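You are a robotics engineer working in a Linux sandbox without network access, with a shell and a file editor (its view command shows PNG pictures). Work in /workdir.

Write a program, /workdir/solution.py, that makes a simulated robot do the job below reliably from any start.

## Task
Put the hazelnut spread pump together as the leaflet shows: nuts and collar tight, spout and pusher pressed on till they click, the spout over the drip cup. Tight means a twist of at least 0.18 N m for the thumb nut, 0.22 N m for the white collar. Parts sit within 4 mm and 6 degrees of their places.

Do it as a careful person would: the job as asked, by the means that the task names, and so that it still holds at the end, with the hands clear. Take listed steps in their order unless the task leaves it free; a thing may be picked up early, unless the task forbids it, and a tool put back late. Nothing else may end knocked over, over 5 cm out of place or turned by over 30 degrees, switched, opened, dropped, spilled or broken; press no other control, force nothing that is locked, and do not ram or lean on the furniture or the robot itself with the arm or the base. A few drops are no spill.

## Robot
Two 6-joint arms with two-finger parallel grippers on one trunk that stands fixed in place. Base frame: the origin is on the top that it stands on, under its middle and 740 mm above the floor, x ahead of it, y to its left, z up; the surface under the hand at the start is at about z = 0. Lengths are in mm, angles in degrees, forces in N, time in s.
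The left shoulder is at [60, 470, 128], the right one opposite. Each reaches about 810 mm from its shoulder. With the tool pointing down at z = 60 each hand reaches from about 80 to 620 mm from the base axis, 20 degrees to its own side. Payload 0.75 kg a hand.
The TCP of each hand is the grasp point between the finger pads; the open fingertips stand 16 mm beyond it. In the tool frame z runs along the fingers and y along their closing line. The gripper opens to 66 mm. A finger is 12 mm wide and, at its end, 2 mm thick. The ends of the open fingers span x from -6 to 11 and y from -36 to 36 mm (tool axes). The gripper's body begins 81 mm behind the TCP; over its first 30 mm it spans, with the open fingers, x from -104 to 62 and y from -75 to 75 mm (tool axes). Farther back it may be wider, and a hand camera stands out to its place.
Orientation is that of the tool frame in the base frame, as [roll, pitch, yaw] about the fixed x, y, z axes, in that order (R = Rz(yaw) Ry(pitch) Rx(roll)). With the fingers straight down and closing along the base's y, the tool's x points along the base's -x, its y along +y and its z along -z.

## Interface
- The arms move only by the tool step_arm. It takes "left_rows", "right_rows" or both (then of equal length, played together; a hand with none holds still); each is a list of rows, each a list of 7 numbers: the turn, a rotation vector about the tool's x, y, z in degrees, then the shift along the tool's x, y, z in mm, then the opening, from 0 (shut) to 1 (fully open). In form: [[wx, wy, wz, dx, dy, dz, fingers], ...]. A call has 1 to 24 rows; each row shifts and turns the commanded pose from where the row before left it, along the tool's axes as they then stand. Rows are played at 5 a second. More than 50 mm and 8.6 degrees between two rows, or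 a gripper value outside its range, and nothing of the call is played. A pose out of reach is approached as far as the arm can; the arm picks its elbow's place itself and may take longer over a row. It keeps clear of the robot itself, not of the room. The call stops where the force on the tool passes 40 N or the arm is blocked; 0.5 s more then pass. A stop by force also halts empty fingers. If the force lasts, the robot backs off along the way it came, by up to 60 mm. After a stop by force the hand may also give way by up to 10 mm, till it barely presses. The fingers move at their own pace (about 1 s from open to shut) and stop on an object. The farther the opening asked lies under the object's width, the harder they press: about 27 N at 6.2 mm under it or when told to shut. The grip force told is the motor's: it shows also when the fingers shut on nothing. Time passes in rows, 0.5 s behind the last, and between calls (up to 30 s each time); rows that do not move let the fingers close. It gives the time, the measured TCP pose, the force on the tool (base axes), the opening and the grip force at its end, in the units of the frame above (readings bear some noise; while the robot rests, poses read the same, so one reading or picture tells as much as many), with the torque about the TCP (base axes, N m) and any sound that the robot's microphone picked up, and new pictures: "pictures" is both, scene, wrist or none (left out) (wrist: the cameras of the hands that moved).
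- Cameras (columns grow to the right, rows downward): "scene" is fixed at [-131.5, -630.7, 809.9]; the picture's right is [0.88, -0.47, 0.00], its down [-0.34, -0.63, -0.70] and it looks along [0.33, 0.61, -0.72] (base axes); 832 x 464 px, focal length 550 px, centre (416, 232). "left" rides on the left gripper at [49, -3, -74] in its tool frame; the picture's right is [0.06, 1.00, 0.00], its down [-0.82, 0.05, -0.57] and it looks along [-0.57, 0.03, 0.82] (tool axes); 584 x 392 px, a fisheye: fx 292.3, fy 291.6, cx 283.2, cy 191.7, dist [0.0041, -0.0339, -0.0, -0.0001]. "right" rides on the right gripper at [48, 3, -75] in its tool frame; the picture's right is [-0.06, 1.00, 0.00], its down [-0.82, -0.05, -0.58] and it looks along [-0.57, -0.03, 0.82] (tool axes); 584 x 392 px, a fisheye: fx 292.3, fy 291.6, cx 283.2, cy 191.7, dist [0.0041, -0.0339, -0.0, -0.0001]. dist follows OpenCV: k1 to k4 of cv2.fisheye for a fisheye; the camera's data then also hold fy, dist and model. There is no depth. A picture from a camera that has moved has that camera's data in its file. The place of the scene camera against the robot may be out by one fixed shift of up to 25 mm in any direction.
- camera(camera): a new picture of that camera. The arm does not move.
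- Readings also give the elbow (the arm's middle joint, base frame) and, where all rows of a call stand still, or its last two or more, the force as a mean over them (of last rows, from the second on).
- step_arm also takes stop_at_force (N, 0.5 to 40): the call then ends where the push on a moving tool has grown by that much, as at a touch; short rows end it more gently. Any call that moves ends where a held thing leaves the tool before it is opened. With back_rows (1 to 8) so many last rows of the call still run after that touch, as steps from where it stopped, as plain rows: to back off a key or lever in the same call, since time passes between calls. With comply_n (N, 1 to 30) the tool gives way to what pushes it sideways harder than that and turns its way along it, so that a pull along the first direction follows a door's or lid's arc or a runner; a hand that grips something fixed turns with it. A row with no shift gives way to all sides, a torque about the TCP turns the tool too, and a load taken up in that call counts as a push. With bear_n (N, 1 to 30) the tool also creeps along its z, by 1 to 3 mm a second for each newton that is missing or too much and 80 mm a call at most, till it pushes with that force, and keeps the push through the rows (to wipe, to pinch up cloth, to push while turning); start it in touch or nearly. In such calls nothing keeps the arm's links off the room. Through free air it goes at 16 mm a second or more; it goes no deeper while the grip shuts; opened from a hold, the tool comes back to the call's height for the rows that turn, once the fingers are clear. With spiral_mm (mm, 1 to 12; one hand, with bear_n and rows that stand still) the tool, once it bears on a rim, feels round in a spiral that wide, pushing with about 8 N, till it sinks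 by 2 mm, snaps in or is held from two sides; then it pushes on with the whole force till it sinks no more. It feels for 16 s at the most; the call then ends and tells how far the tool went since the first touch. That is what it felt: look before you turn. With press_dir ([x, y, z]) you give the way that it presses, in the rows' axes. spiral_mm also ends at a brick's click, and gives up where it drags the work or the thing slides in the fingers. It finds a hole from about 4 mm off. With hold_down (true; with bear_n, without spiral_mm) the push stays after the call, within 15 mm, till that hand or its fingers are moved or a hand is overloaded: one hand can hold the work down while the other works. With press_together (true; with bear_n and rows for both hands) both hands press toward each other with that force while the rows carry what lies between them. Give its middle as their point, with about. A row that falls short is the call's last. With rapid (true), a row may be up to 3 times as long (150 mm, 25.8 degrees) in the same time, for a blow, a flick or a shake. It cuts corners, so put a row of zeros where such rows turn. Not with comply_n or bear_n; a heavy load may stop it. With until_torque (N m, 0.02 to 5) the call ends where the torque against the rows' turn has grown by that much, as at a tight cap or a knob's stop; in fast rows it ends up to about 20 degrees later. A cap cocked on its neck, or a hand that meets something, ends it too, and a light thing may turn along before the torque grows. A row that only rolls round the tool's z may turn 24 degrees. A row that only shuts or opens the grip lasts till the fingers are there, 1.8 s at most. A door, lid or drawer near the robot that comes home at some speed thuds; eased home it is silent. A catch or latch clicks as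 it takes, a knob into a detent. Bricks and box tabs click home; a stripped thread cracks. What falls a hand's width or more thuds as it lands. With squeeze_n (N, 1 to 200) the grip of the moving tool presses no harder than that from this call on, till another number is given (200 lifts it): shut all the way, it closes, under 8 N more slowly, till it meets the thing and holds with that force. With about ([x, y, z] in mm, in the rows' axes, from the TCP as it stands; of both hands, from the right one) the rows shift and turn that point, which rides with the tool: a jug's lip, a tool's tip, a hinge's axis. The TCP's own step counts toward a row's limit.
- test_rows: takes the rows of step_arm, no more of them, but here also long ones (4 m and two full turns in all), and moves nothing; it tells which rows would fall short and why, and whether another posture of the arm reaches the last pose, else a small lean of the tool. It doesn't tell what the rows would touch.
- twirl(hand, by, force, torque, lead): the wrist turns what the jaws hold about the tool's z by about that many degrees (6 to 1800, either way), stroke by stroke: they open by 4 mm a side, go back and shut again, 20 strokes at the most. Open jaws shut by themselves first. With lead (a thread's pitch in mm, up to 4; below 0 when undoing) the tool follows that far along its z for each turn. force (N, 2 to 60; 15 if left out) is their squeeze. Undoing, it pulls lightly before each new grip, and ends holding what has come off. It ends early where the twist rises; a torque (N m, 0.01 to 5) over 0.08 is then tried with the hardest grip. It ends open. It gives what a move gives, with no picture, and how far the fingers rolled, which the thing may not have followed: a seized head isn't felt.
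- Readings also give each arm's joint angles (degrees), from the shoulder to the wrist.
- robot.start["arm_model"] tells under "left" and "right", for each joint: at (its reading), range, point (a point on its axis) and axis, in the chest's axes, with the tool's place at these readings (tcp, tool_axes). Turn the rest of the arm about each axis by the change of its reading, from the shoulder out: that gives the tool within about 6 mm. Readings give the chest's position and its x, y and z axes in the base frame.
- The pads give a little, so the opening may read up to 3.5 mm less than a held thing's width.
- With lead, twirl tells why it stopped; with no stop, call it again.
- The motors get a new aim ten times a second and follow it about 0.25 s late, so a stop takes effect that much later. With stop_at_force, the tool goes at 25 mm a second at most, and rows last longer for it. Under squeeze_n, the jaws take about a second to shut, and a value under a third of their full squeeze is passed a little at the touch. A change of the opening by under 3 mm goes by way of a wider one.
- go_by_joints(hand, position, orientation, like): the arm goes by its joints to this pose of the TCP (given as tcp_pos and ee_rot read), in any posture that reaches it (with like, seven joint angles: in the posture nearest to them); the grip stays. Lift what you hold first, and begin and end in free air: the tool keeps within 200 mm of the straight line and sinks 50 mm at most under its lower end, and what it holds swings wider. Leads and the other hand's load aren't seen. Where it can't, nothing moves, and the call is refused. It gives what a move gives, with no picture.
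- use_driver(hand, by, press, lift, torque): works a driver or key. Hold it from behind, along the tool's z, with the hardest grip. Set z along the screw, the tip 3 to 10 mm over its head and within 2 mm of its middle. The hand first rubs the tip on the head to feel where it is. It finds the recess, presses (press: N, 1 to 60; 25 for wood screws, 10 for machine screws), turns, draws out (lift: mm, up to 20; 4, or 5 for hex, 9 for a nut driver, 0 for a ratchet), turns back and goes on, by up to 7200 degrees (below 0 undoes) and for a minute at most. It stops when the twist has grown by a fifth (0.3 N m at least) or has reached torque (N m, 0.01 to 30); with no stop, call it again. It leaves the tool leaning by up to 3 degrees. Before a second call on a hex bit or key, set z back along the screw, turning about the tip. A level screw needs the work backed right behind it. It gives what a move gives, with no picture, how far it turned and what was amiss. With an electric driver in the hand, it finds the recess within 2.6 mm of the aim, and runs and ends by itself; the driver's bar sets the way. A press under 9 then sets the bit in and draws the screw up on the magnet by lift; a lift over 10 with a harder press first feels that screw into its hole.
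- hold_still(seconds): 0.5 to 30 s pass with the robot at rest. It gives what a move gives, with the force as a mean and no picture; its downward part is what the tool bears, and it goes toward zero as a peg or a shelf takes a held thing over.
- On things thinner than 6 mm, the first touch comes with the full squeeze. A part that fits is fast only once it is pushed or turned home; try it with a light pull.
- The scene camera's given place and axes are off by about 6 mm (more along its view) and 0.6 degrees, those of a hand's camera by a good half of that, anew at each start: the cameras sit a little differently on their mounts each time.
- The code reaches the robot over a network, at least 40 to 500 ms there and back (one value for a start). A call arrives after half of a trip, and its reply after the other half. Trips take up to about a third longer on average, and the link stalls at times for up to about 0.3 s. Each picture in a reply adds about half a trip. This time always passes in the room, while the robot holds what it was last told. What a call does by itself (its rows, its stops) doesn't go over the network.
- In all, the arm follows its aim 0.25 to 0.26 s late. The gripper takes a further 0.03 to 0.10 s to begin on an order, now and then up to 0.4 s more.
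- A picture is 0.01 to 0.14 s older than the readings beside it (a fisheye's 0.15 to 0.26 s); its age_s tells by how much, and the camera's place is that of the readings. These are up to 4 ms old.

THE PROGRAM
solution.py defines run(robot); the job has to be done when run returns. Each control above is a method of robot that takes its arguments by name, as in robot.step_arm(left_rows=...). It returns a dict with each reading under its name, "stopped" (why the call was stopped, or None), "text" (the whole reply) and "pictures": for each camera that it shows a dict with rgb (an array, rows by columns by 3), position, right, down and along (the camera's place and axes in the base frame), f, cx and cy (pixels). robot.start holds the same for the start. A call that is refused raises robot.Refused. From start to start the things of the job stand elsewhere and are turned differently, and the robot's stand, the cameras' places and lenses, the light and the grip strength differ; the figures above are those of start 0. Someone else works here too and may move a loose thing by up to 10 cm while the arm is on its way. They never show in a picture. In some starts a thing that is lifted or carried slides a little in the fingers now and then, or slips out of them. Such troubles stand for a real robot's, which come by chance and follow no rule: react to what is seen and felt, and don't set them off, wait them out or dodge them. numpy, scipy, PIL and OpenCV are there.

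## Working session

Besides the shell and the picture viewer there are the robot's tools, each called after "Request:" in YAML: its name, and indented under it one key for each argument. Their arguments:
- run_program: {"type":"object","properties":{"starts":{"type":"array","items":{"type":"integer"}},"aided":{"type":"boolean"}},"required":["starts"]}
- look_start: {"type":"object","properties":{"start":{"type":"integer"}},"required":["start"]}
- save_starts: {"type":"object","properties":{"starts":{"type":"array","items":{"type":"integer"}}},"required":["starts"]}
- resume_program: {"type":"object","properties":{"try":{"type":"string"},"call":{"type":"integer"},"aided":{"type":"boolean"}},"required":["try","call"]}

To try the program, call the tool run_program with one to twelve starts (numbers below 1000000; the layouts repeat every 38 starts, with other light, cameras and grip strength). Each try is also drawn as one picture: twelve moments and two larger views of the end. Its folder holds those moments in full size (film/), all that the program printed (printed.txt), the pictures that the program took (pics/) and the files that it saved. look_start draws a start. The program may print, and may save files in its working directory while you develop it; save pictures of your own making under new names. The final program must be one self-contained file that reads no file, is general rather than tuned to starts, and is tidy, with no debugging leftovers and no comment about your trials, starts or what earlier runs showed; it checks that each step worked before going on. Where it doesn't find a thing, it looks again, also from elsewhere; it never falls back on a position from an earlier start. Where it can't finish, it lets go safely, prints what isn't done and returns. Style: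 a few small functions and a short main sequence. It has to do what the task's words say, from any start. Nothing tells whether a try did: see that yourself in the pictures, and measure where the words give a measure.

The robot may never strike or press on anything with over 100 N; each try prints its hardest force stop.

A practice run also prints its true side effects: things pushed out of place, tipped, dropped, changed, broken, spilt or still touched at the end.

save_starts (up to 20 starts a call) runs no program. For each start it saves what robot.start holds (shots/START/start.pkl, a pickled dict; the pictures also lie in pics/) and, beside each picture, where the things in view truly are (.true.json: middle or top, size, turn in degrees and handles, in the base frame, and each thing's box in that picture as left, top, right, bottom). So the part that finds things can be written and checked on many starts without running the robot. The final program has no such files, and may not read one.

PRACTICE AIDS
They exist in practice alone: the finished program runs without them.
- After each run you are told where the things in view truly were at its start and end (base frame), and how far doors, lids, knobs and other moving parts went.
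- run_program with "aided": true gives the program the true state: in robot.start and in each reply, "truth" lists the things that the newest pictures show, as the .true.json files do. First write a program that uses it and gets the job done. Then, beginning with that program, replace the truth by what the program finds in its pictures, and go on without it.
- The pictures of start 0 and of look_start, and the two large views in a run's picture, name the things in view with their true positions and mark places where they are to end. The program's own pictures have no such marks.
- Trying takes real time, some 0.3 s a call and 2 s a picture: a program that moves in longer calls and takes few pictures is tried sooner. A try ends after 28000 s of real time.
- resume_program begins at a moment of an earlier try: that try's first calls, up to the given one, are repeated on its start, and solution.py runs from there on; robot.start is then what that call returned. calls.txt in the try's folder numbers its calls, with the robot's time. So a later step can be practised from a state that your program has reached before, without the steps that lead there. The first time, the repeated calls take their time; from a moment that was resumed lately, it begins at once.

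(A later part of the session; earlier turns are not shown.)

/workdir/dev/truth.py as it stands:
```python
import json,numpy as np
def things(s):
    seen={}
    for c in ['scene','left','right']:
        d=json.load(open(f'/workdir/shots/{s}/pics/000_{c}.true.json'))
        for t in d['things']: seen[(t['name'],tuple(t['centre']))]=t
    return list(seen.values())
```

```bash
cd /workdir; for f in dev/fake.py dev/harness.py dev/probe.py dev/env.py dev/t_find.py dev/notes.py; do echo "=== $f"; cat $f; done; ls runs | tail -5; ls dev/cache
```

```text
=== dev/fake.py
"""A stand-in robot with sticking joints and simple contacts, and perfect sight: for the logic alone."""
import sys,glob,pickle,time,os,traceback
sys.path.insert(0,'/workdir/dev')
for f in sorted(glob.glob('/workdir/src/*.py')): exec(compile(open(f).read(),f,'exec'))
exec(open('/workdir/dev/common.py').read())
from truth import things as truths0
np.set_printoptions(precision=1,suppress=True,linewidth=200)
VERB=os.environ.get('V','');NOTES=[];LOG=[]
def note(*a,**k):
    a=[round(float(x),2) if isinstance(x,(float,np.floating)) else x for x in a];NOTES.append(a)
    if VERB: print(f'[{R.calls} {R.t:.0f}]',*a)
def truths(s):
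    f=f'/workdir/dev/cache/layout{s}.pkl'
    return pickle.load(open(f,'rb')) if os.path.exists(f) else truths0(s)
class Fake:
    class Refused(Exception): pass
    def __init__(s,n):
        s.start=pickle.load(open(f'/workdir/shots/{n}/start.pkl','rb'));s.rng=np.random.default_rng(n);s.t=0;s.calls=0;s.pics=0;s.bench=None;s.turned={};s.room=[]
        s.q={};s.aim={};s.gap={h:66. for h in SIDES};s.pen={h:0 for h in SIDES};s.tw={h:0 for h in SIDES};s.clicked=set();s.held={h:None for h in SIDES}
        for h in SIDES: s.q[h]=np.delete(s.start[h+'_joint angles'],2).astype(float);s.aim[h]=links(SIDES[h],s.q[h])[2]
    def follow(s,h):
        qa,reach=joints_for(SIDES[h],s.aim[h]);assert reach<605.5,reach
        assert (qa>JOINT_RANGE[:,0]-1).all() and (qa<JOINT_RANGE[:,1]+1).all(),qa
        r=np.hypot(*(s.aim[h][:2,3]-(60,470*SIDES[h])));w=.4+.0019*r;lo=np.array([-.2,0,-.3,-.25,-.3,-.4]);hi=np.array([.2,2*w,.9,.25,.3,.4]);q=s.q[h]
        n=s.rng.normal(0,1,6)*[.04,.15,.15,.1,.12,.12];q=np.where(q<qa+lo,qa+lo+abs(n),np.where(q>qa+hi,qa+hi-abs(n),q));s.q[h]=q;s.text=''
        s.pen[h]=0;s.down=3.3 if (q-qa)[2]<.1 or (q-qa)[1]<.3 else -3
        hand=[x for x in s.bench.hands if x.name==h][0] if s.bench else None
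        if hand and s.bench.table and 'ball' in [t.name for t in s.bench.scene]:
            part=hand.load;s.room.append((s.bench.clearance(hand,q[None],s.gap[h],s.apart,carry(part.place,part.hull[::9]) if part else ())[0],s.calls,s.apart and s.apart.name,bool(part)))
        if hand and hand.load:
            part=hand.load;P=links(SIDES[h],q)[2]@part.place;H=s.bench.housing.pose;loc=carry(inv(H),P[:3,3]);floor=P[2,3]-carry(P,part.hull)[:,2].min()+(27 if part.name=='ball' else 0)
            for st in STEPS:
                if st.name==part.name and norm(loc[:2]-st.spot)<8: floor=SEATS[st.name]+(st.end if st.name in THREADS else -13 if st.name in CLICKING else 0)
            s.pen[h]=max(floor-P[2,3],0)
            if part.name in CLICKING and s.pen[h]>6 and floor>100 and part not in s.clicked: s.clicked.add(part);s.text='sound: a click'
    apart=None
    def reply(s,stopped=None):
        r=dict(stopped=stopped,text=getattr(s,'text',''),time=s.t);s.calls+=1;s.t+=.25
        for h in SIDES:
            P=raised(links(SIDES[h],s.q[h])[2],s.pen[h]);r[h+'_tcp_pos']=np.round(P[:3,3],1);r[h+'_ee_rot']=np.round(Rotation.from_matrix(P[:3,:3]).as_euler('xyz',degrees=True),1)
            r[h+'_ft_force']=[0,0,getattr(s,'down',0)+1.1*s.pen[h]];r[h+'_ft_torque']=-P[:3,2]*(s.tw[h]+s.rng.normal(0,.02));r[h+'_finger_gap']=s.gap[h];r[h+'_joint angles']=np.insert(s.q[h],2,0)
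        return r
    def step_arm(s,until_torque=None,squeeze_n=None,**kw):
        (k,rows),=kw.items();h=k[:-5];assert 1<=len(rows)<=24;said=''
        for row in rows:
            pure=row[0]==row[1]==0 and not any(row[3:6]);assert norm(row[:3])<=(24 if pure else 8.6) and norm(row[3:6])<=50 and 0<=row[6]<=1,row
            s.t+=.2;s.aim[h]=s.aim[h]@as_pose(row[:6]);s.follow(h);said+=s.text;g=row[6]*66
            if g==0 and s.held[h] is None:
                p=carry(links(SIDES[h],s.q[h])[2],GRIP_POINT[:3,3]);c=[t for t in s.bench.scene if t.name in GRIPS]
                s.held[h]=min(c,key=lambda t:abs(norm(carry(t.pose,(0,0,GRIPS[t.name].height))-p)-np.mean(GRIPS[t.name].wall)*(t is s.apart))+20*(t is not s.apart))
            if g>0: s.held[h]=None;s.tw[h]=0
            g=GRIPS[s.held[h].name].width if s.held[h] else g
            if not any(row[:6]): s.t+=abs(g-s.gap[h])/66
            s.gap[h]=g;p=s.held[h]
            if p and pure and p.name in THREADS and p.base is s.bench.housing:
                full=2210 if p.name!='collar' else 1200;s.turned[p]=min(s.turned.get(p,0)+row[2],full+35);s.tw[h]=.04+max(s.turned[p]-full,0)*.011
                if until_torque and s.tw[h]>.04+until_torque:
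                    for x in SIDES: s.aim[x]=links(SIDES[x],s.q[x])[2]
                    s.t+=.75;return s.reply('torque')
        s.t+=.5;s.text=said;return s.reply()
    def go_by_joints(s,hand,position,orientation,like):
        s.aim[hand]=shift(*position);s.aim[hand][:3,:3]=Rotation.from_euler('xyz',orientation,degrees=True).as_matrix();s.follow(hand);s.t+=.5;return s.reply()
    def hold_still(s,seconds): s.t+=seconds;return s.reply()
def look(self): R.pics+=1;R.t+=.7;return None
Hand.look=look
def slide(*a,**k): pass
def fit(*a,**k): pass
def match(*a,**k): return .6
def true_thing(t):
    th=Thing(NAMES[t['name']],true_pose(t))
    if t['tilt']>20: th.put(shift(*t['centre'][:2])@turn('z',t['yaw'])@th.resting(TILTS[th.name][1]))
    return th
def survey(bench):
    R.bench=bench
    for hand in bench.hands:
        hand.play(np.vstack([hand.arc(hand.goal, drawn_in := np.r_[hand.goal[0], REST[1:]]), hand.arc(drawn_in, REST)]));hand.fix_aim()
    bench.table=Solid('table',(410,590),-5000,5000,0,shift(300,0));T=[true_thing(t) for t in truths(R.n) if t['name'] in NAMES]
    bench.scene+=T
    for b in bench.named('ball'): b.put(b.pose,bench.named('block')[0]) if bench.named('block') else None
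    R.apart=None;look_over_table(bench)
def find_things(*a): pass
def Plan(*a): pass
_choose=choose_move;_take=take;_screw=screw
def take(bench,hand,part,grip): R.apart=part;return _take(bench,hand,part,grip)
def screw(bench,part): R.apart=part;return _screw(bench,part)
ATTEMPTS=1
if __name__=='__main__':
  for n in eval('np.r_['+sys.argv[1]+']'):
    R=Fake(n);R.n=n;NOTES.clear();t0=time.process_time();b=Bench(R);survey(b);out=[]
    have=[t.name for t in b.scene];miss=[x for x in set(EASIEST_FIRST+['ball']) if have.count(x)<(EASIEST_FIRST+['ball']).count(x)]
    if 'housing' in miss: print(n,'no housing');continue
    for st in STEPS:
        t=R.t;k=len(NOTES)
        if not [x for x in b.named(st.name) if x.base is not b.housing] or (st.name=='ball' and 'block' in miss): ok=None
        else:
            try: ok=do_step(b,st)
            except Exception: traceback.print_exc();ok=False
        if not ok:
            for h in b.hands: h.load=None;h.opening=66
            x=([x for x in b.named(st.name) if x.base is not b.housing] or [Thing(st.name)])[0]
            if x not in b.scene: b.scene.append(x)
            x.base=b.housing;x.place=x.seat=shift(*st.spot,SEATS[st.name])
        N=NOTES[k:];e=[a for a in N if a[0]=='==']
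        out.append(f"{st.name[:4]} "+('-' if ok is None else ('' if ok else 'FAIL ')+(f"{e[0][2]:.1f}{e[0][3][0]}{e[0][-1]:.0f}" if e else '')+''.join(' FERRY' for a in N if a[0]=='== ferry')+''.join(f" s{a[1][0]}{a[2]}:{a[3]}/{a[4]:.0f}" for a in N if a[0]=='strokes')+f" {R.t-t:.0f}s"))
    clear_hands(b);S=[a[1] for a in NOTES if a[0]=='settled' and a[1]]
    print(n,f"T {R.t:.0f} calls {R.calls} pics {R.pics} cpu {time.process_time()-t0:.0f} settle {np.mean(S):.1f}/{max(S)} room",[(round(r[0],1),)+r[1:3] for r in sorted([r for r in R.room if not r[3]],key=lambda r:r[0])[:1]],'|',' | '.join(out),flush=True)
=== dev/harness.py
"""Runs the src modules with logging (development only)."""
import sys,glob,pickle,time,os,traceback,hashlib
sys.path.insert(0,'/workdir/dev')
for f in sorted(glob.glob('/workdir/src/*.py')): exec(compile(open(f).read(),f,'exec'))
from lab import Log,load
exec(open('/workdir/dev/common.py').read())
np.set_printoptions(precision=1,suppress=True,linewidth=200)
LOG=[];DEV=dict(n=0,bench=None,calls=0,truth=[])
class Rec(Log):
    def __getattr__(s,n):
        g=Log.__getattr__(s,n)
        def f(**kw):
            r=g(**kw);DEV['calls']+=1
            if r.get('truth'): DEV['truth']=r['truth']
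            ex=[l for l in r['text'].split('\n') if l.startswith(('sound','heard')) or 'click' in l or 'thud' in l or 'crack' in l]
            if ex: print('   SOUND',DEV['calls'],ex)
            return r
        return f
def note(*a,shot=None,things=()):
    a=[round(float(x),2) if isinstance(x,(float,np.floating)) else x for x in a]
    if shot is not None:
        DEV['n']+=1;a=[f"<{DEV['n']}>"]+a;im=draw(shot,list(things),DEV['bench'].scene);cv2.imwrite(f"n{DEV['n']:03d}.jpg",im,[1,92])
        for t in things[-1:]: a.append(true_note(t))
    print(f"[{DEV['calls']}]",*a,flush=True)
def true_note(t):
    T=[x for x in DEV['truth'] if NAMES.get(x['name'])==t.name]
    if not T: return ''
    x=min(T,key=lambda x:norm(x['centre']-t.centre()));H=[h for h in DEV['truth'] if 'housing' in h['name']];B=DEV['bench'].named('housing')[0]
    if H and norm((t.centre()-B.pose[:3,3])[:2])<150 and (t.base is not None):
        Hp=true_pose(H[0]);return f"| rel: mine {carry(inv(B.pose),t.centre())} tilt {np.degrees(np.arccos(min(1,t.pose[2,2]))):.1f} true {carry(inv(Hp),x['centre'])} tilt {x['tilt']} yaw {(x['yaw']-H[0]['yaw']+180)%360-180} z {x['foot_top_z']}"
    return f"| mine-true {t.centre()-x['centre']} tilt {np.degrees(np.arccos(min(1,t.pose[2,2]))):.1f}/{x['tilt']}"
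def save(bench,name,**extra):
    r=bench.robot;bench.robot=None
    for h in bench.hands: h.robot=h.other=None;h.reply={k:v for k,v in h.reply.items() if k!='pictures'}
    idx={id(o):i for i,o in enumerate(bench.hands+bench.scene)}
    st=dict(calls=DEV['calls'],table=(bench.table.size,bench.table.place),hands=[{k:(idx.get(id(v)) if k=='load' else v) for k,v in h.__dict__.items()} for h in bench.hands],scene=[(t.name,idx.get(id(t.base)),t.place) for t in bench.scene],seats=[t.seat for t in bench.scene],extra=extra)
    pickle.dump(st,open(name,'wb'));bench.robot=r
    for h in bench.hands: h.robot=r
    bench.hands[0].other,bench.hands[1].other=bench.hands[::-1]
    print('saved',name,'at call',DEV['calls'])
def restore(robot,name):
    st=pickle.load(open(name,'rb'));b=Bench.__new__(Bench);b.robot=robot;b.hands=[Hand.__new__(Hand) for _ in SIDES];b.scene=[Thing(n,p) for n,_,p in st['scene']];O=b.hands+b.scene
    for t,(_,i,_) in zip(b.scene,st['scene']): t.base=None if i is None else O[i]
    for h,d in zip(b.hands,st['hands']): h.__dict__.update(d);h.robot=robot;h.load=None if d['load'] is None else O[d['load']]
    b.hands[0].other,b.hands[1].other=b.hands[::-1];b.extra=st.get('extra')
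    for t,x in zip(b.scene,st.get('seats',[])): t.seat=x
    if b.named('ball')[0].base is None: b.named('ball')[0].put(b.named('ball')[0].pose,b.named('block')[0])
    b.table=Solid('table',st['table'][0],-5000,5000,0,st['table'][1]);DEV['bench']=b;DEV['calls']=st['calls'];return b
def begin(robot):
    """A bench at the start; the survey is taken from an earlier run of the same start where there is one."""
    key='/workdir/dev/cache/'+hashlib.md5(str([np.round(robot.start['pictures'][h]['f'],2) for h in SIDES]).encode()).hexdigest()[:8]+'.pkl'
    if os.path.exists(key):
        b=restore(robot,key);DEV['calls']=0
        for h in b.hands:
            h.reply=robot.start;h.bias=np.zeros(6);h.take_up();d=np.r_[h.goal[0],REST[1:]];h.play(np.vstack([h.arc(h.goal,d),h.arc(d,REST)]));h.fix_aim()
    else:
        DEV['bench']=b=Bench(robot);survey(b);save(b,key);save(b,'survey.pkl')
    return b
=== dev/probe.py
def pick(b,name,seat,entry,end=0,k=0,only=None):
    part=b.named(name)[k];H=b.named('housing')[0]
    cost,hand,grip,at=b.choose_grip(part,part.pose,raised(H.pose@seat,end),entry-end+30);seat=raised(inv(H.pose)@at,-end)
    note('==',name,cost,hand.name,hand.solve(part.pose@grip),hand.solve(at@grip),'lean',np.degrees(np.arcsin(-grip[2,0])))
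    for h in b.hands:
        if h is not hand: b.park(h)
    take(b,hand,part,grip);return hand,part,seat
def state(hand,tool,tips,tag=''):
    note(tag,'h',round(carry(hand.pose,tips)[:,2].mean()-carry(tool,tips)[:,2].mean(),1),'lag',round(hand.pose[2,3]-hand.tool(hand.goal)[2,3],1),(carry(hand.pose,tips)-carry(tool,tips))[:,:2].ravel(),'rot',as_steps(inv(tool)@hand.pose)[:3],'F',hand.reply[hand.name+'_ft_force'],'q',np.round(hand.joints()-hand.goal,2).tolist(),hand.gap())
def creep(hand,tool,tips,entry,end=0):
    state(hand,tool,tips);base=None
    for k in range(40):
        h=hand.pose[2,3]-tool[2,3];lag=hand.pose[2,3]-hand.tool(hand.goal)[2,3]
        if h>entry+2.5: base=lag
        touch=base is not None and lag-base>1.5
        if touch and lag-base>5 or h<end-2: break
        hand.nudge(tool,max(min(0.4*(h-entry-3),8),1.5) if h>entry-4 else 5,gain=0 if k==0 or touch or h<entry else 0.6);state(hand,tool,tips)
def spiral(hand,tool,tips,n=8,w=3,rows=2):
    hand.reply=hand.robot.step_arm(**{hand.name+'_rows':[[0,0,0,0,0,0,hand.opening/WIDEST]]*rows},bear_n=n,spiral_mm=w,press_dir=(-hand.pose[2,:3]).tolist())
    print(hand.reply['text'][:700]);hand.take_up();state(hand,tool,tips,'spiral')
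def done(b,hand,part):
    let_go(b,hand,b.named('housing')[0]);note('left',shot=hand.look(),things=[part])
def resume(robot,f):
    robot=Rec(robot);b=restore(robot,'/workdir/runs/'+f)
    for h in b.hands: h.reply=robot.start if 'time' in robot.start else h.reply
    return b
def reply_for_all(b,r):
    for h in b.hands: h.reply=r
def txt(r): return ' | '.join(l for l in r['text'].split('\n') if not l.startswith(('left_','right_','chest','time')) and 'allow a turn' not in l)
def tru(name):
    return [(t['centre'],t['yaw'],t['tilt'],t['foot_top_z']) for t in DEV['truth'] if NAMES.get(t['name'])==name]
def twirl(hand,by,**kw):
    r=hand.robot.twirl(hand=hand.name,by=by,**kw);hand.reply=r;hand.take_up();note('twirl',by,kw,txt(r),hand.pose[:3,3],hand.joints(),'T',r[hand.name+'_ft_torque'],hand.gap(),r['time']);return r
def side(b,R,dist=190,z=120):
    H=b.named('housing')[0];c=H.pose[:3,3]+(0,0,z);d=unit((c-R.shoulder)*(1,1,0));az=np.degrees(np.arctan2(d[1],d[0]))
    view=shift(*(c-d*dist+(0,0,40)))@turn('z',az)@turn('y',180-35);b.go_above(R,view);b.go_down(R,view)
def peek(b,R,tag,things):
    R.reply=R.robot.hold_still(seconds=.5);note(tag,shot=R.look(),things=things)
def pump(b): H=b.named('housing')[0];return [t for t in b.scene if t.rides_on(H)]
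def rows(hand,R,**kw):
    r=hand.robot.step_arm(**{hand.name+'_rows':[list(x)+[hand.opening/WIDEST] for x in R]},**kw);hand.reply=r;return r
def tz(hand): return float(np.array(hand.reply[hand.name+'_ft_torque'])@hand.pose[:3,2])
def roll(hand,by,step=12,still=2,**kw):
    n=int(np.ceil(abs(by)/step));q=hand.joints()[5]
    r=rows(hand,[[0,0,by/n,0,0,0]]*n+[[0]*6]*still,**kw)
    note('roll',by,'went',-hand.side*(hand.joints()[5]-q),'Tz',tz(hand),'pos',hand.pose[:3,3],'F',r[hand.name+'_ft_force'],hand.gap(),r['stopped'],'t',r['time']);return r
def do(b,i,release=True):
    step=STEPS[i];part=[t for t in b.named(step.name) if t.base is not b.housing][0]
    seat=fetch(b,step,part);hand=insert(b,step,part,seat)
    if not release: return hand,part,seat
    let_go(hand,b.housing);part.seat=raised(seat,step.end if step.name in THREADS else 0)
    measure_pump(b,[hand.look()])
    if step.name in THREADS:
        save(b,f'on{i}.pkl');hand=screw(b,part,*THREADS[step.name]);part.seat=seat;measure_pump(b,[hand.look()])
    save(b,f'step{i}.pkl')
=== dev/env.py
import sys,glob,pickle,time,os
sys.path.insert(0,'/workdir/dev')
for f in sorted(glob.glob('/workdir/src/*.py')): exec(compile(open(f).read(),f,'exec'))
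from lab import load
from mont import mont
from truth import things as truths
np.set_printoptions(precision=2,suppress=True,linewidth=200)
SURVEYS={s:f'/workdir/runs/014_start{s}' for s in (0,1,6,8,19,27,36)}|{s:f'/workdir/runs/015_start{s}' for s in (2,3,10,29,37)}
def shots_of(run,arms=None):
    L=load(run);arms=arms or [Arm(h,L[0][2]) for h in SIDES];S=[]
    for n,kw,r in L[1:]:
        for a in arms:
            if 'time' in r: a.reply=r
            if a.name in r.get('pictures',{}): S.append(Shot(a,r['pictures'][a.name]));S[-1].truth=r.get('truth')
    return arms,S
exec(open('/workdir/dev/common.py').read())
def note(*a,**k): pass
LOG=[]
def true_scene(s):
    return [Thing(NAMES[t['name']],true_pose(t)) for t in truths(s) if t['name'] in NAMES and NAMES[t['name']] in SHAPES and t['tilt']<5]
def surveyed(s):
    arms,S=shots_of(SURVEYS[s])
    for a,(e,m) in zip(arms,pickle.load(open(SURVEYS[s]+'/cal.pkl','rb'))): a.errors,a.sighted=e,m
    for x in S: x.mask_fingers()
    for a in arms: a.table_tint=table_tint([x for x in S if x.arm is a])
    return arms,S
_t0=truths
def truths(s):
    if s not in SURVEYS: return _t0(s)
    f=SURVEYS[s]+'/truth.pkl'
    if not os.path.exists(f):
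        T={(t['name'],tuple(t['centre'])):t for t in _t0(s)}
        for n,kw,r in load(SURVEYS[s]):
            for t in r.get('truth',[]):
                if not any(k[0]==t['name'] and norm(np.array(k[1])-t['centre'])<5 for k in T): T[(t['name'],tuple(t['centre']))]=t
        pickle.dump(list(T.values()),open(f,'wb'))
    return pickle.load(open(f,'rb'))
=== dev/t_find.py
from env import *
import env
ORDER=['housing','leaflet','liner','block','cover','barrel','collar','drip cup','pusher','portion ring','thumb nut','thumb nut','piston','spout','spring']
for s in map(int,sys.argv[1:]) if sys.argv[1:] else SURVEYS:
    arms,S=surveyed(s);t0=time.time();plan=Plan(S);t1=time.time();table=plan.table();scene=[Thing('stand',np.eye(4))];out=[]
    for n in ORDER:
        env.LOG=L=[];t=Thing(n);t2=time.time();m=find(t,plan,scene,table)
        if t.pose is None: out.append(f'{n[:4]} NONE');continue
        scene.append(t);T=[x for x in truths(s) if NAMES[x['name']]==n]
        def err(p): return min(norm((carry(p,t.middle)-x['centre'])[:2]) for x in T)
        bad=[(l*1,e) for _,tl,l,e,p in L if err(p)>15];good=[(l,e) for _,tl,l,e,p in L if np.allclose(p,t.pose)][0];b=max(bad+[(0,0)],key=lambda b:b[0]**.5*b[1])
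        yaw=(np.degrees(np.arctan2(t.pose[1,0],t.pose[0,0]))-T[0]['yaw']+180)%360-180
        out.append(f"{n[:4]} {err(t.pose):.0f}{'' if t.round else f'/{yaw:.0f}'} {good[0]:.2f},{good[1]:.2f}"+(f" ({b[0]:.2f},{b[1]:.2f})" if b[0]**.5*b[1]>.5*m else '')+(' WRONG' if err(t.pose)>15 else '')+(f' {time.time()-t2:.0f}s' if len(sys.argv)==2 else ''))
    print(s,carry(table.place,[(*table.size,0),(*-np.array(table.size),0)])[:,:2].round().tolist(),round(t1-t0),round(time.time()-t1),' | '.join(out),flush=True)
=== dev/notes.py
import sys,cv2,numpy as np,glob
from mont import mont
ks=eval('list(np.r_['+sys.argv[2]+'])');ims=[];z=float(sys.argv[3]) if len(sys.argv)>3 else .75
for k in ks:
    im=cv2.imread(f'/workdir/runs/{sys.argv[1]}/n{k:03d}.jpg')
    if im is None: continue
    im=cv2.resize(im[120:,284:884],None,fx=z,fy=z,interpolation=cv2.INTER_AREA);cv2.putText(im,str(k),(5,22),0,.7,(0,255,255),2);ims.append(im)
cv2.imwrite('/tmp/a.png',mont(ims,min(len(ims),int(1850/(600*z)))))
023_start0
024_start0
025_start0
026_start0
027_start0
f300fcd5.pkl
```

```bash
cd /workdir/dev; cat common.py lab.py | head -130; (OMP_NUM_THREADS=1 V=1 timeout 300 python3 fake.py 0 > /tmp/f0.txt 2>&1; tail -3 /tmp/f0.txt; grep -n "rest\|==" /tmp/f0.txt)
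```

```text
NAMES={'pump housing':'housing','yellow liner':'liner','pump cover':'cover','white barrel':'barrel','valve ball':'ball','return spring':'spring','blue piston':'piston','red portion ring':'portion ring','drip cup':'drip cup','thumb nut':'thumb nut','white collar':'collar','steel spout':'spout','brown pusher':'pusher','draining block':'block','pump leaflet':'leaflet'}
def true_pose(t):
    n=NAMES[t['name']];M=shift(*t['centre'][:2],t['foot_top_z'][0])@turn('z',t['yaw'])
    if n=='housing': M=M@shift(y=37)
    if n=='spout': M=M@shift(y=48)
    return M
def draw(shot,things,scene,z=2,crop=None):
    im=cv2.resize(shot.rgb[...,::-1],None,fx=z,fy=z,interpolation=cv2.INTER_CUBIC)
    if things:
        o,p,u,n,w=shot.outline(things,scene)
        for a in np.round((u+.5)*z-.5).astype(int): cv2.circle(im,tuple(map(int,a)),1 if z>1 else 0,(0,255,0),-1)
    if crop is not None:
        c=(shot.pixels(carry(inv(shot.camera()),crop[0]))*z).astype(int);h=crop[1]//2
        im=np.pad(im,((h,h),(h,h),(0,0)));c=np.clip(c,0,np.array(im.shape[1::-1])-2*h);im=im[c[1]:c[1]+2*h,c[0]:c[0]+2*h]
    return im[::-1,::-1].copy()
"""Scratch helpers for probes (not part of the final program)."""
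import numpy as np, pickle, cv2, time
from scipy.spatial.transform import Rotation as Rot
SIDE={'left':1,'right':-1}
def rv(v): return cv2.Rodrigues(np.radians(np.asarray(v,float)))[0]
def rx(a): return rv([a,0,0])
def ry(a): return rv([0,a,0])
def rz(a): return rv([0,0,a])
def rotvec(R): return np.degrees(Rot.from_matrix(R).as_rotvec())
def T(R=np.eye(3),p=(0,0,0)):
    M=np.eye(4);M[:3,:3]=R;M[:3,3]=p;return M
inv=np.linalg.inv
L1,L2,L3,BEND=305.94,300.,199.7,11.31
LIM=np.array([[-175,175],[-104,70],[2,178],[-175,175],[-105,126],[-175,175]],float)
def chain(h,q):
    s=SIDE[h];out=[]
    M=T(rz(-s*q[0]),(60,470*s,128));out.append(M)
    M=M@T(ry(q[1]));out.append(M)
    M=M@T(ry(q[2]),(60,0,300));out.append(M)
    M=M@T(rz(-s*q[3]));out.append(M)
    M=M@T(ry(q[4]),(0,0,L2));out.append(M)
    M=M@T(rz(-s*q[5]));out.append(M)
    out.append(M@T(p=(0,0,L3)))
    return out
def fk(h,q): return chain(h,q)[-1]
def ik(h,M):
    s=SIDE[h];w=M[:3,3]-L3*M[:3,2]-(60,470*s,128)
    r=np.hypot(w[0],w[1]);d=np.linalg.norm(w)
    if d>L1+L2-.01 or d<20: return None
    az=np.degrees(np.arctan2(w[1],w[0]))
    a=np.degrees(np.arctan2(r,w[2])-np.arccos((L1**2+d*d-L2**2)/(2*L1*d)))
    e=180-np.degrees(np.arccos((L1**2+L2**2-d*d)/(2*L1*L2)))
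    q1,q2=a-BEND,e+BEND
    W=(rz(az)@ry(q1+q2)).T@M[:3,:3]
    return np.array([-s*az,q1,q2,-s*np.degrees(np.arctan2(W[1,2],W[0,2])),np.degrees(np.arccos(W[2,2])),-s*np.degrees(np.arctan2(W[2,1],-W[2,0]))])
def ok(q): return q is not None and np.all(q>LIM[:,0]+1) and np.all(q<LIM[:,1]-1)
def tool(p,az,tilt,roll=0):
    """fingers lean by tilt toward azimuth az; camera behind."""
    return T(rz(az)@ry(180-tilt)@rz(roll),p)
def pose(r,h): return T(Rot.from_euler('xyz',r[h+'_ee_rot'],degrees=True).as_matrix(),r[h+'_tcp_pos'])
def joints(r,h): return np.delete(np.array(r[h+'_joint angles']),2)
def campose(p): 
    R=np.array([p['right'],p['down'],p['along']]).T
    u,_,v=np.linalg.svd(R)
    return T(u@v,p['position'])
class Log:
    def __init__(s,robot): s.robot=robot;s.start=robot.start;s.Refused=robot.Refused;s.f=open('log.pkl','wb');pickle.dump(('start',{},robot.start),s.f)
    def __getattr__(s,n):
        def f(**kw):
            r=getattr(s.robot,n)(**kw);pickle.dump((n,kw,r),s.f);s.f.flush();return r
        return f
def load(run):
    out=[]
    with open(f'{run}/log.pkl','rb') as f:
        while True:
            try: out.append(pickle.load(f))
            except EOFError: return out
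class Arm:
    def __init__(s,robot,h):
        s.robot=robot;s.h=h;s.r=robot.start;s.M=pose(s.r,h);s.g=1.;s.cam=inv(s.M)@campose(robot.start['pictures'][h]) if h in robot.start['pictures'] else None
    def play(s,Ms,still=2,pictures=None,**kw):
        rows=[]
        for M in Ms:
            D=inv(s.M)@M;rows.append([*map(float,rotvec(D[:3,:3])),*map(float,D[:3,3]),s.g]);s.M=M
        rows+=[[0,0,0,0,0,0,s.g]]*still
        while rows:
            k=dict(kw)
            if len(rows)<=24 and pictures: k['pictures']=pictures
            s.r=s.robot.step_arm(**{s.h+'_rows':rows[:24]},**k);rows=rows[24:]
            if s.r['stopped']: print('STOP',s.r['stopped']);break
        return s.r
    def line(s,M,step=40,**kw):
        v=rotvec(s.M[:3,:3].T@M[:3,:3]);d=M[:3,3]-s.M[:3,3]
        n=int(max(1,np.ceil(np.linalg.norm(d)/step),np.ceil(np.linalg.norm(v)/8)))
        return s.play([T(s.M[:3,:3]@rv(v*i/n),s.M[:3,3]+d*i/n) for i in range(1,n+1)],**kw)
    def jgo(s,M,**kw):
        q0,q1=ik(s.h,s.M),ik(s.h,M)
        assert ok(q1),(q1,M)
        n=1
        while True:
            Ms=[fk(s.h,q0+(q1-q0)*i/n) for i in range(n+1)]
            if all(np.linalg.norm(a[:3,3]-b[:3,3])<45 and np.linalg.norm(rotvec(a[:3,:3].T@b[:3,:3]))<8.3 for a,b in zip(Ms,Ms[1:])):break
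            n+=1
        return s.play(Ms[1:],**kw)
    def hop(s,M,z=230,**kw):
        def up(A):
            B=A.copy();B[2,3]=max(z,A[2,3])
            while not ok(ik(s.h,B)) and np.hypot(*(B[:2,3]-(60,470*SIDE[s.h])))>300: B[:2,3]+=.02*((60,470*SIDE[s.h])-B[:2,3])
            return B
        s.line(up(s.M),still=0);s.jgo(up(M),still=0);return s.line(M,**kw)
    def azim(s,p): return np.degrees(np.arctan2(p[1]-470*SIDE[s.h],p[0]-60))
    def view(s,p,az,tilt,dist,roll=0):
        M=tool((0,0,0),az,tilt,roll);C=M@s.cam
        M[:3,3]=np.array(p)-dist*C[:3,2]-C[:3,3];return M
[919 1666]     pressed -13.03 7.95 1
[922 1672]   pump 0.6 [ 0.  0.  0. -0.  0.  0.]
0 T 1684 calls 930 pics 167 cpu 60 settle 4.2/14 room [(np.float64(-2.8), 262, 'thumb nut')] | drip 2.0l8 58s | line 1.4l0 82s | cove 1.1l8 71s | thum 2.1l24 sr-150:150/0 258s | thum 0.8l0 sl-150:150/0 229s | barr 1.7l24 83s | ball 3.4r24 69s | spri FAIL 2.9r24 71s | pist 2.2l32 80s | coll 3.5r24 sl-150:150/3 233s | port FAIL 3.4r24 83s | spou 2.5l16 FERRY 156s | push 3.6r32 94s
1:[32 104] == drip cup 1.98 left (array([ 23.2,  -1.5, 136.2,   7.4,  39.1, -41.3]), np.float64(280.5115510759029)) (array([ 64.8,  29.1,  87.7,   3.2,  55.7, -20.8]), np.float64(476.13241687176895)) lean 8.0
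20:[63 162] == liner 1.45 left (array([44.3, 14.6, 98.3,  0. , 67.1, -4.7]), np.float64(439.5871579930302)) (array([ 55.7,  32. ,  67.7,   0. ,  80.3, -58.3]), np.float64(533.9598943577134)) lean 0.0
52:[111 244] == cover 1.1 left (array([ 78.3,   5. , 126.4,   7.5,  42.7, -45. ]), np.float64(325.08260798889364)) (array([53.7, 34.5, 57.6, -2.1, 80.2, 14.9]), np.float64(557.1356456794001)) lean 8.0
80:[152 315] == thumb nut 2.1 left (array([ 46.2, -23.5, 161.6,   1.1,  17.9,  -1.8]), np.float64(155.4737313039017)) (array([56.9, 36.2, 56. , -1.3, 63.8,  3.2]), np.float64(560.5080542470162)) lean 24.0
141:[297 573] == thumb nut 0.8 left (array([ 72.6,  -9.9, 145.3,   0. ,  44.6,  -0.4]), np.float64(236.66380900041025)) (array([48.6, 26.7, 69. ,  0. , 84.3, -5.4]), np.float64(530.7249722043938)) lean 0.0
201:[422 803] == barrel 1.73 left (array([ 78.5,   9.8, 100.4,   0.3,  45.7,  -0.6]), np.float64(431.7558983604691)) (array([52.8, 21.8, 78.2,  0.6, 56. , -1.4]), np.float64(505.75768740814675)) lean 24.0
238:[473 885] == ball 3.37 right (array([ 32.8, -10.2, 143.2,  -8.9,  23.5,  16.2]), np.float64(247.2428102541498)) (array([57.8, 34.3, 53.9, -3. , 68. ,  7.4]), np.float64(564.6512300185489)) lean 24.0
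254:[510 955] == spring 2.85 right (array([ 16.9, -39.4, 158.7,  -2.6,  36.8,   5.7]), np.float64(170.4652540471305)) (array([57.8, 34.3, 53.9, -3. , 68. ,  7.4]), np.float64(564.6512300185489)) lean 24.0
264:spring: the hand does not come to rest at its place
265:[553 1026] == piston 2.23 left (array([81.7, 41.9, 58.2,  0.2, 47.9, -0.4]), np.float64(555.9532227142699)) (array([52.7, 15.9, 81.8,  0.9, 50.4, -1.6]), np.float64(494.88422698075544)) lean 32.0
293:[600 1106] == collar 3.52 right (array([ 77.3, -12.7, 151.1, -23.4,  57.9, 139.7]), np.float64(208.3145754527868)) (array([57.8, 34.3, 56. , -3. , 65.9,  7.5]), np.float64(560.3912104424555)) lean 24.0
347:[734 1340] == portion ring 3.38 right (array([105.5, -10.6, 150.6,   6.7,  16.1, -10.5]), np.float64(210.71631295400934)) (array([57.8, 34.3, 53.5, -3. , 68.3,  7.3]), np.float64(565.2462400989913)) lean 24.0
357:portion ring: the hand does not come to rest at its place
359:[782 1422] == ferry spout right [150.   46.7   0. ] lean 8.0
372:[812 1477] == spout 2.49 left (array([ 83.8,  29.8,  88.3, -13. ,  72.5, 133.9]), np.float64(474.1876036587694)) (array([54.6, 27.9, 56.5, -4.3, 80.2, 15.7]), np.float64(559.434937752659)) lean 16.0
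405:[868 1578] == pusher 3.63 right (array([ 51.7, -16.7, 159.9,  62.3,  18.7, -89.2]), np.float64(164.02079893986914)) (array([58.2, 28.2, 55.8, -4.2, 64.3,  7.9]), np.float64(560.9100866295479)) lean 32.0
```

```bash
cd /workdir/dev; sed -n 254,264p /tmp/f0.txt; sed -n 1,60p /tmp/f0.txt | cut -c1-150
```

```text
[510 955] == spring 2.85 right (array([ 16.9, -39.4, 158.7,  -2.6,  36.8,   5.7]), np.float64(170.4652540471305)) (array([57.8, 34.3, 53.9, -3. , 68. ,  7.4]), np.float64(564.6512300185489)) lean 24.0
[515 963]   pump 0.6 [ 0.  0.  0. -0.  0.  0.]
[515 963]   pump 0.6 [ 0.  0.  0. -0.  0.  0.]
[518 970]   on table 0.6 [0. 0. 0.]
[520 974]   on table 0.6 [0. 0. 0.]
[522 978] settled 2 0.18 1.28 0.6
[522 979]   on table 0.6 [0. 0. 0.]
[524 983]   load 0.6 23 [-0. -0. -0. -0.  0.  0.]
[529 994]   load 0.6 23 [-0. -0. -0. -0.  0.  0.]
[529 994]   over 0.6 [ 0.  0.  0. -0.  0.  0.]
spring: the hand does not come to rest at its place
[32 104] == drip cup 1.98 left (array([ 23.2,  -1.5, 136.2,   7.4,  39.1, -41.3]), np.float64(280.5115510759029)) (array([ 64.8,  29.1,  87.7,   3.2, 
[38 116]   pump 0.6 [ 0.  0.  0. -0.  0.  0.]
[38 116]   pump 0.6 [ 0.  0.  0. -0.  0.  0.]
[41 122]   on table 0.6 [0. 0. 0.]
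[43 126]   on table 0.6 [0. 0. 0.]
[46 132] settled 3 0.58 0.14 0.08
[46 132]   on table 0.6 [0. 0. 0.]
[48 136]   load 0.6 2.4 [-0.  0. -0.  0.  0.  0.]
[53 147]   load 0.6 2.4 [-0.  0. -0.  0.  0.  0.]
[53 147]   over 0.6 [ 0.  0.  0. -0.  0.  0.]
[56 151] settled 3 0.4 -0.28 0.47
[56 151]     lower 6.72 push -0.2 0.47 [ 0.2 -0.4] [0, 0, 3.3]
[57 152]     lower 3.67 push -0.2 -0.03 [-0.5  1. ] [0, 0, 3.3]
[58 154]     lower 2.32 push -0.2 1.07 [ 0.1 -0.1] [0, 0, 3.3]
[59 155]     lower 0.03 push 1.76 1.37 [-0.9  2. ] [0, 0, np.float64(5.257243006904314)]
[60 156]     lower -0.03 push 2.92 3.77 [-0.4  1.1] [0, 0, np.float64(6.421306722061463)]
[61 158]     lower 0.02 push 4.92 6.27 [0.  0.3] [0, 0, np.float64(8.421727922064065)]
[61 158]   load 0.6 2.4 [-0.  0. -0.  0.  0.  0.]
[63 162]   pump 0.6 [ 0.  0.  0. -0.  0.  0.]
[63 162] == liner 1.45 left (array([44.3, 14.6, 98.3,  0. , 67.1, -4.7]), np.float64(439.5871579930302)) (array([ 55.7,  32. ,  67.7,   0. ,  80.3, -5
[68 174]   pump 0.6 [ 0.  0.  0. -0.  0.  0.]
[68 174]   pump 0.6 [ 0.  0.  0. -0.  0.  0.]
[71 179]   on table 0.6 [0. 0. 0.]
[73 183]   on table 0.6 [0. 0. 0.]
[77 190] settled 4 0.29 0.11 0.18
[77 191]   on table 0.6 [0. 0. 0.]
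[79 195]   load 0.6 2.6 [0. 0. 0. 0. 0. 0.]
[84 204]   load 0.6 2.6 [0. 0. 0. 0. 0. 0.]
[84 204]   over 0.6 [ 0.  0.  0. -0.  0.  0.]
[91 214] settled 7 0.69 -0.34 -14.81
[91 214]     lower 73.66 push -0.2 -14.81 [0.3 0.6] [0, 0, 3.3]
[92 215]     lower 73.03 push -0.2 -13.58 [ 0.  -0.3] [0, 0, 3.3]
[93 217]     lower 70.65 push -0.2 -13.92 [-0.3  0.2] [0, 0, 3.3]
[94 218]     lower 67.49 push -0.2 -14.93 [-0.7  0.8] [0, 0, 3.3]
[95 219]     lower 65.97 push -0.2 -14.5 [-0.5  0.7] [0, 0, 3.3]
[96 221]     lower 64.63 push -0.2 -13.94 [-0.2  0.3] [0, 0, 3.3]
[97 222]     lower 62.35 push -0.2 -14.05 [-0.6  0.6] [0, 0, 3.3]
[98 224]     lower 52.13 push -0.2 -14.12 [-0.4  0.5] [0, 0, 3.3]
[99 225]     lower 40.15 push -0.2 -14.95 [-1.1  1.3] [0, 0, 3.3]
[100 227]     lower 29.05 push -0.2 -14.05 [-1.5  2. ] [0, 0, 3.3]
[101 228]     lower 19.02 push -0.2 -12.26 [-1.2  1.5] [0, 0, 3.3]
[102 230]     lower 10.68 push -0.2 -11.25 [-1.3  1.6] [0, 0, 3.3]
[103 231]     lower 6.86 push -0.2 -9.81 [-1.4  1.6] [0, 0, 3.3]
[104 232]     lower 4.45 push -0.2 -8.88 [-1.2  1.3] [0, 0, 3.3]
[105 234]     lower 3.43 push -0.2 -7.48 [-1.1  1.3] [0, 0, 3.3]
[106 235]     lower 1.53 push -0.2 -6.88 [-1.3  1.6] [0, 0, 3.3]
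[107 237]     lower -0.07 push 0.36 -5.98 [-1.3  1.6] [0, 0, np.float64(3.859331046138993)]
[108 238]     lower 0.0 push 1.79 -3.58 [-0.9  1. ] [0, 0, np.float64(5.288659208504967)]
[109 239]     lower 0.0 push 3.48 -1.08 [-1.  1.] [0, 0, np.float64(6.975007343701796)]
[109 240]   load 0.6 2.6 [0. 0. 0. 0. 0. 0.]
[111 244]   pump 0.6 [ 0.  0.  0. -0.  0.  0.]
[111 244] == cover 1.1 left (array([ 78.3,   5. , 126.4,   7.5,  42.7, -45. ]), np.float64(325.08260798889364)) (array([53.7, 34.5, 57.6, -2.1, 80.2, 
[117 256]   pump 0.6 [ 0.  0.  0. -0.  0.  0.]
[117 256]   pump 0.6 [ 0.  0.  0. -0.  0.  0.]
[120 262]   on table 0.6 [0. 0. 0.]
[122 266]   on table 0.6 [0. 0. 0.]
[125 271] settled 3 0.33 -0.46 -0.26
[125 272]   on table 0.6 [0. 0. 0.]
[127 276]   load 0.6 43 [ 0.  0.  0.  0. -0.  0.]
[131 284]   load 0.6 43 [ 0.  0.  0.  0. -0.  0.]
```

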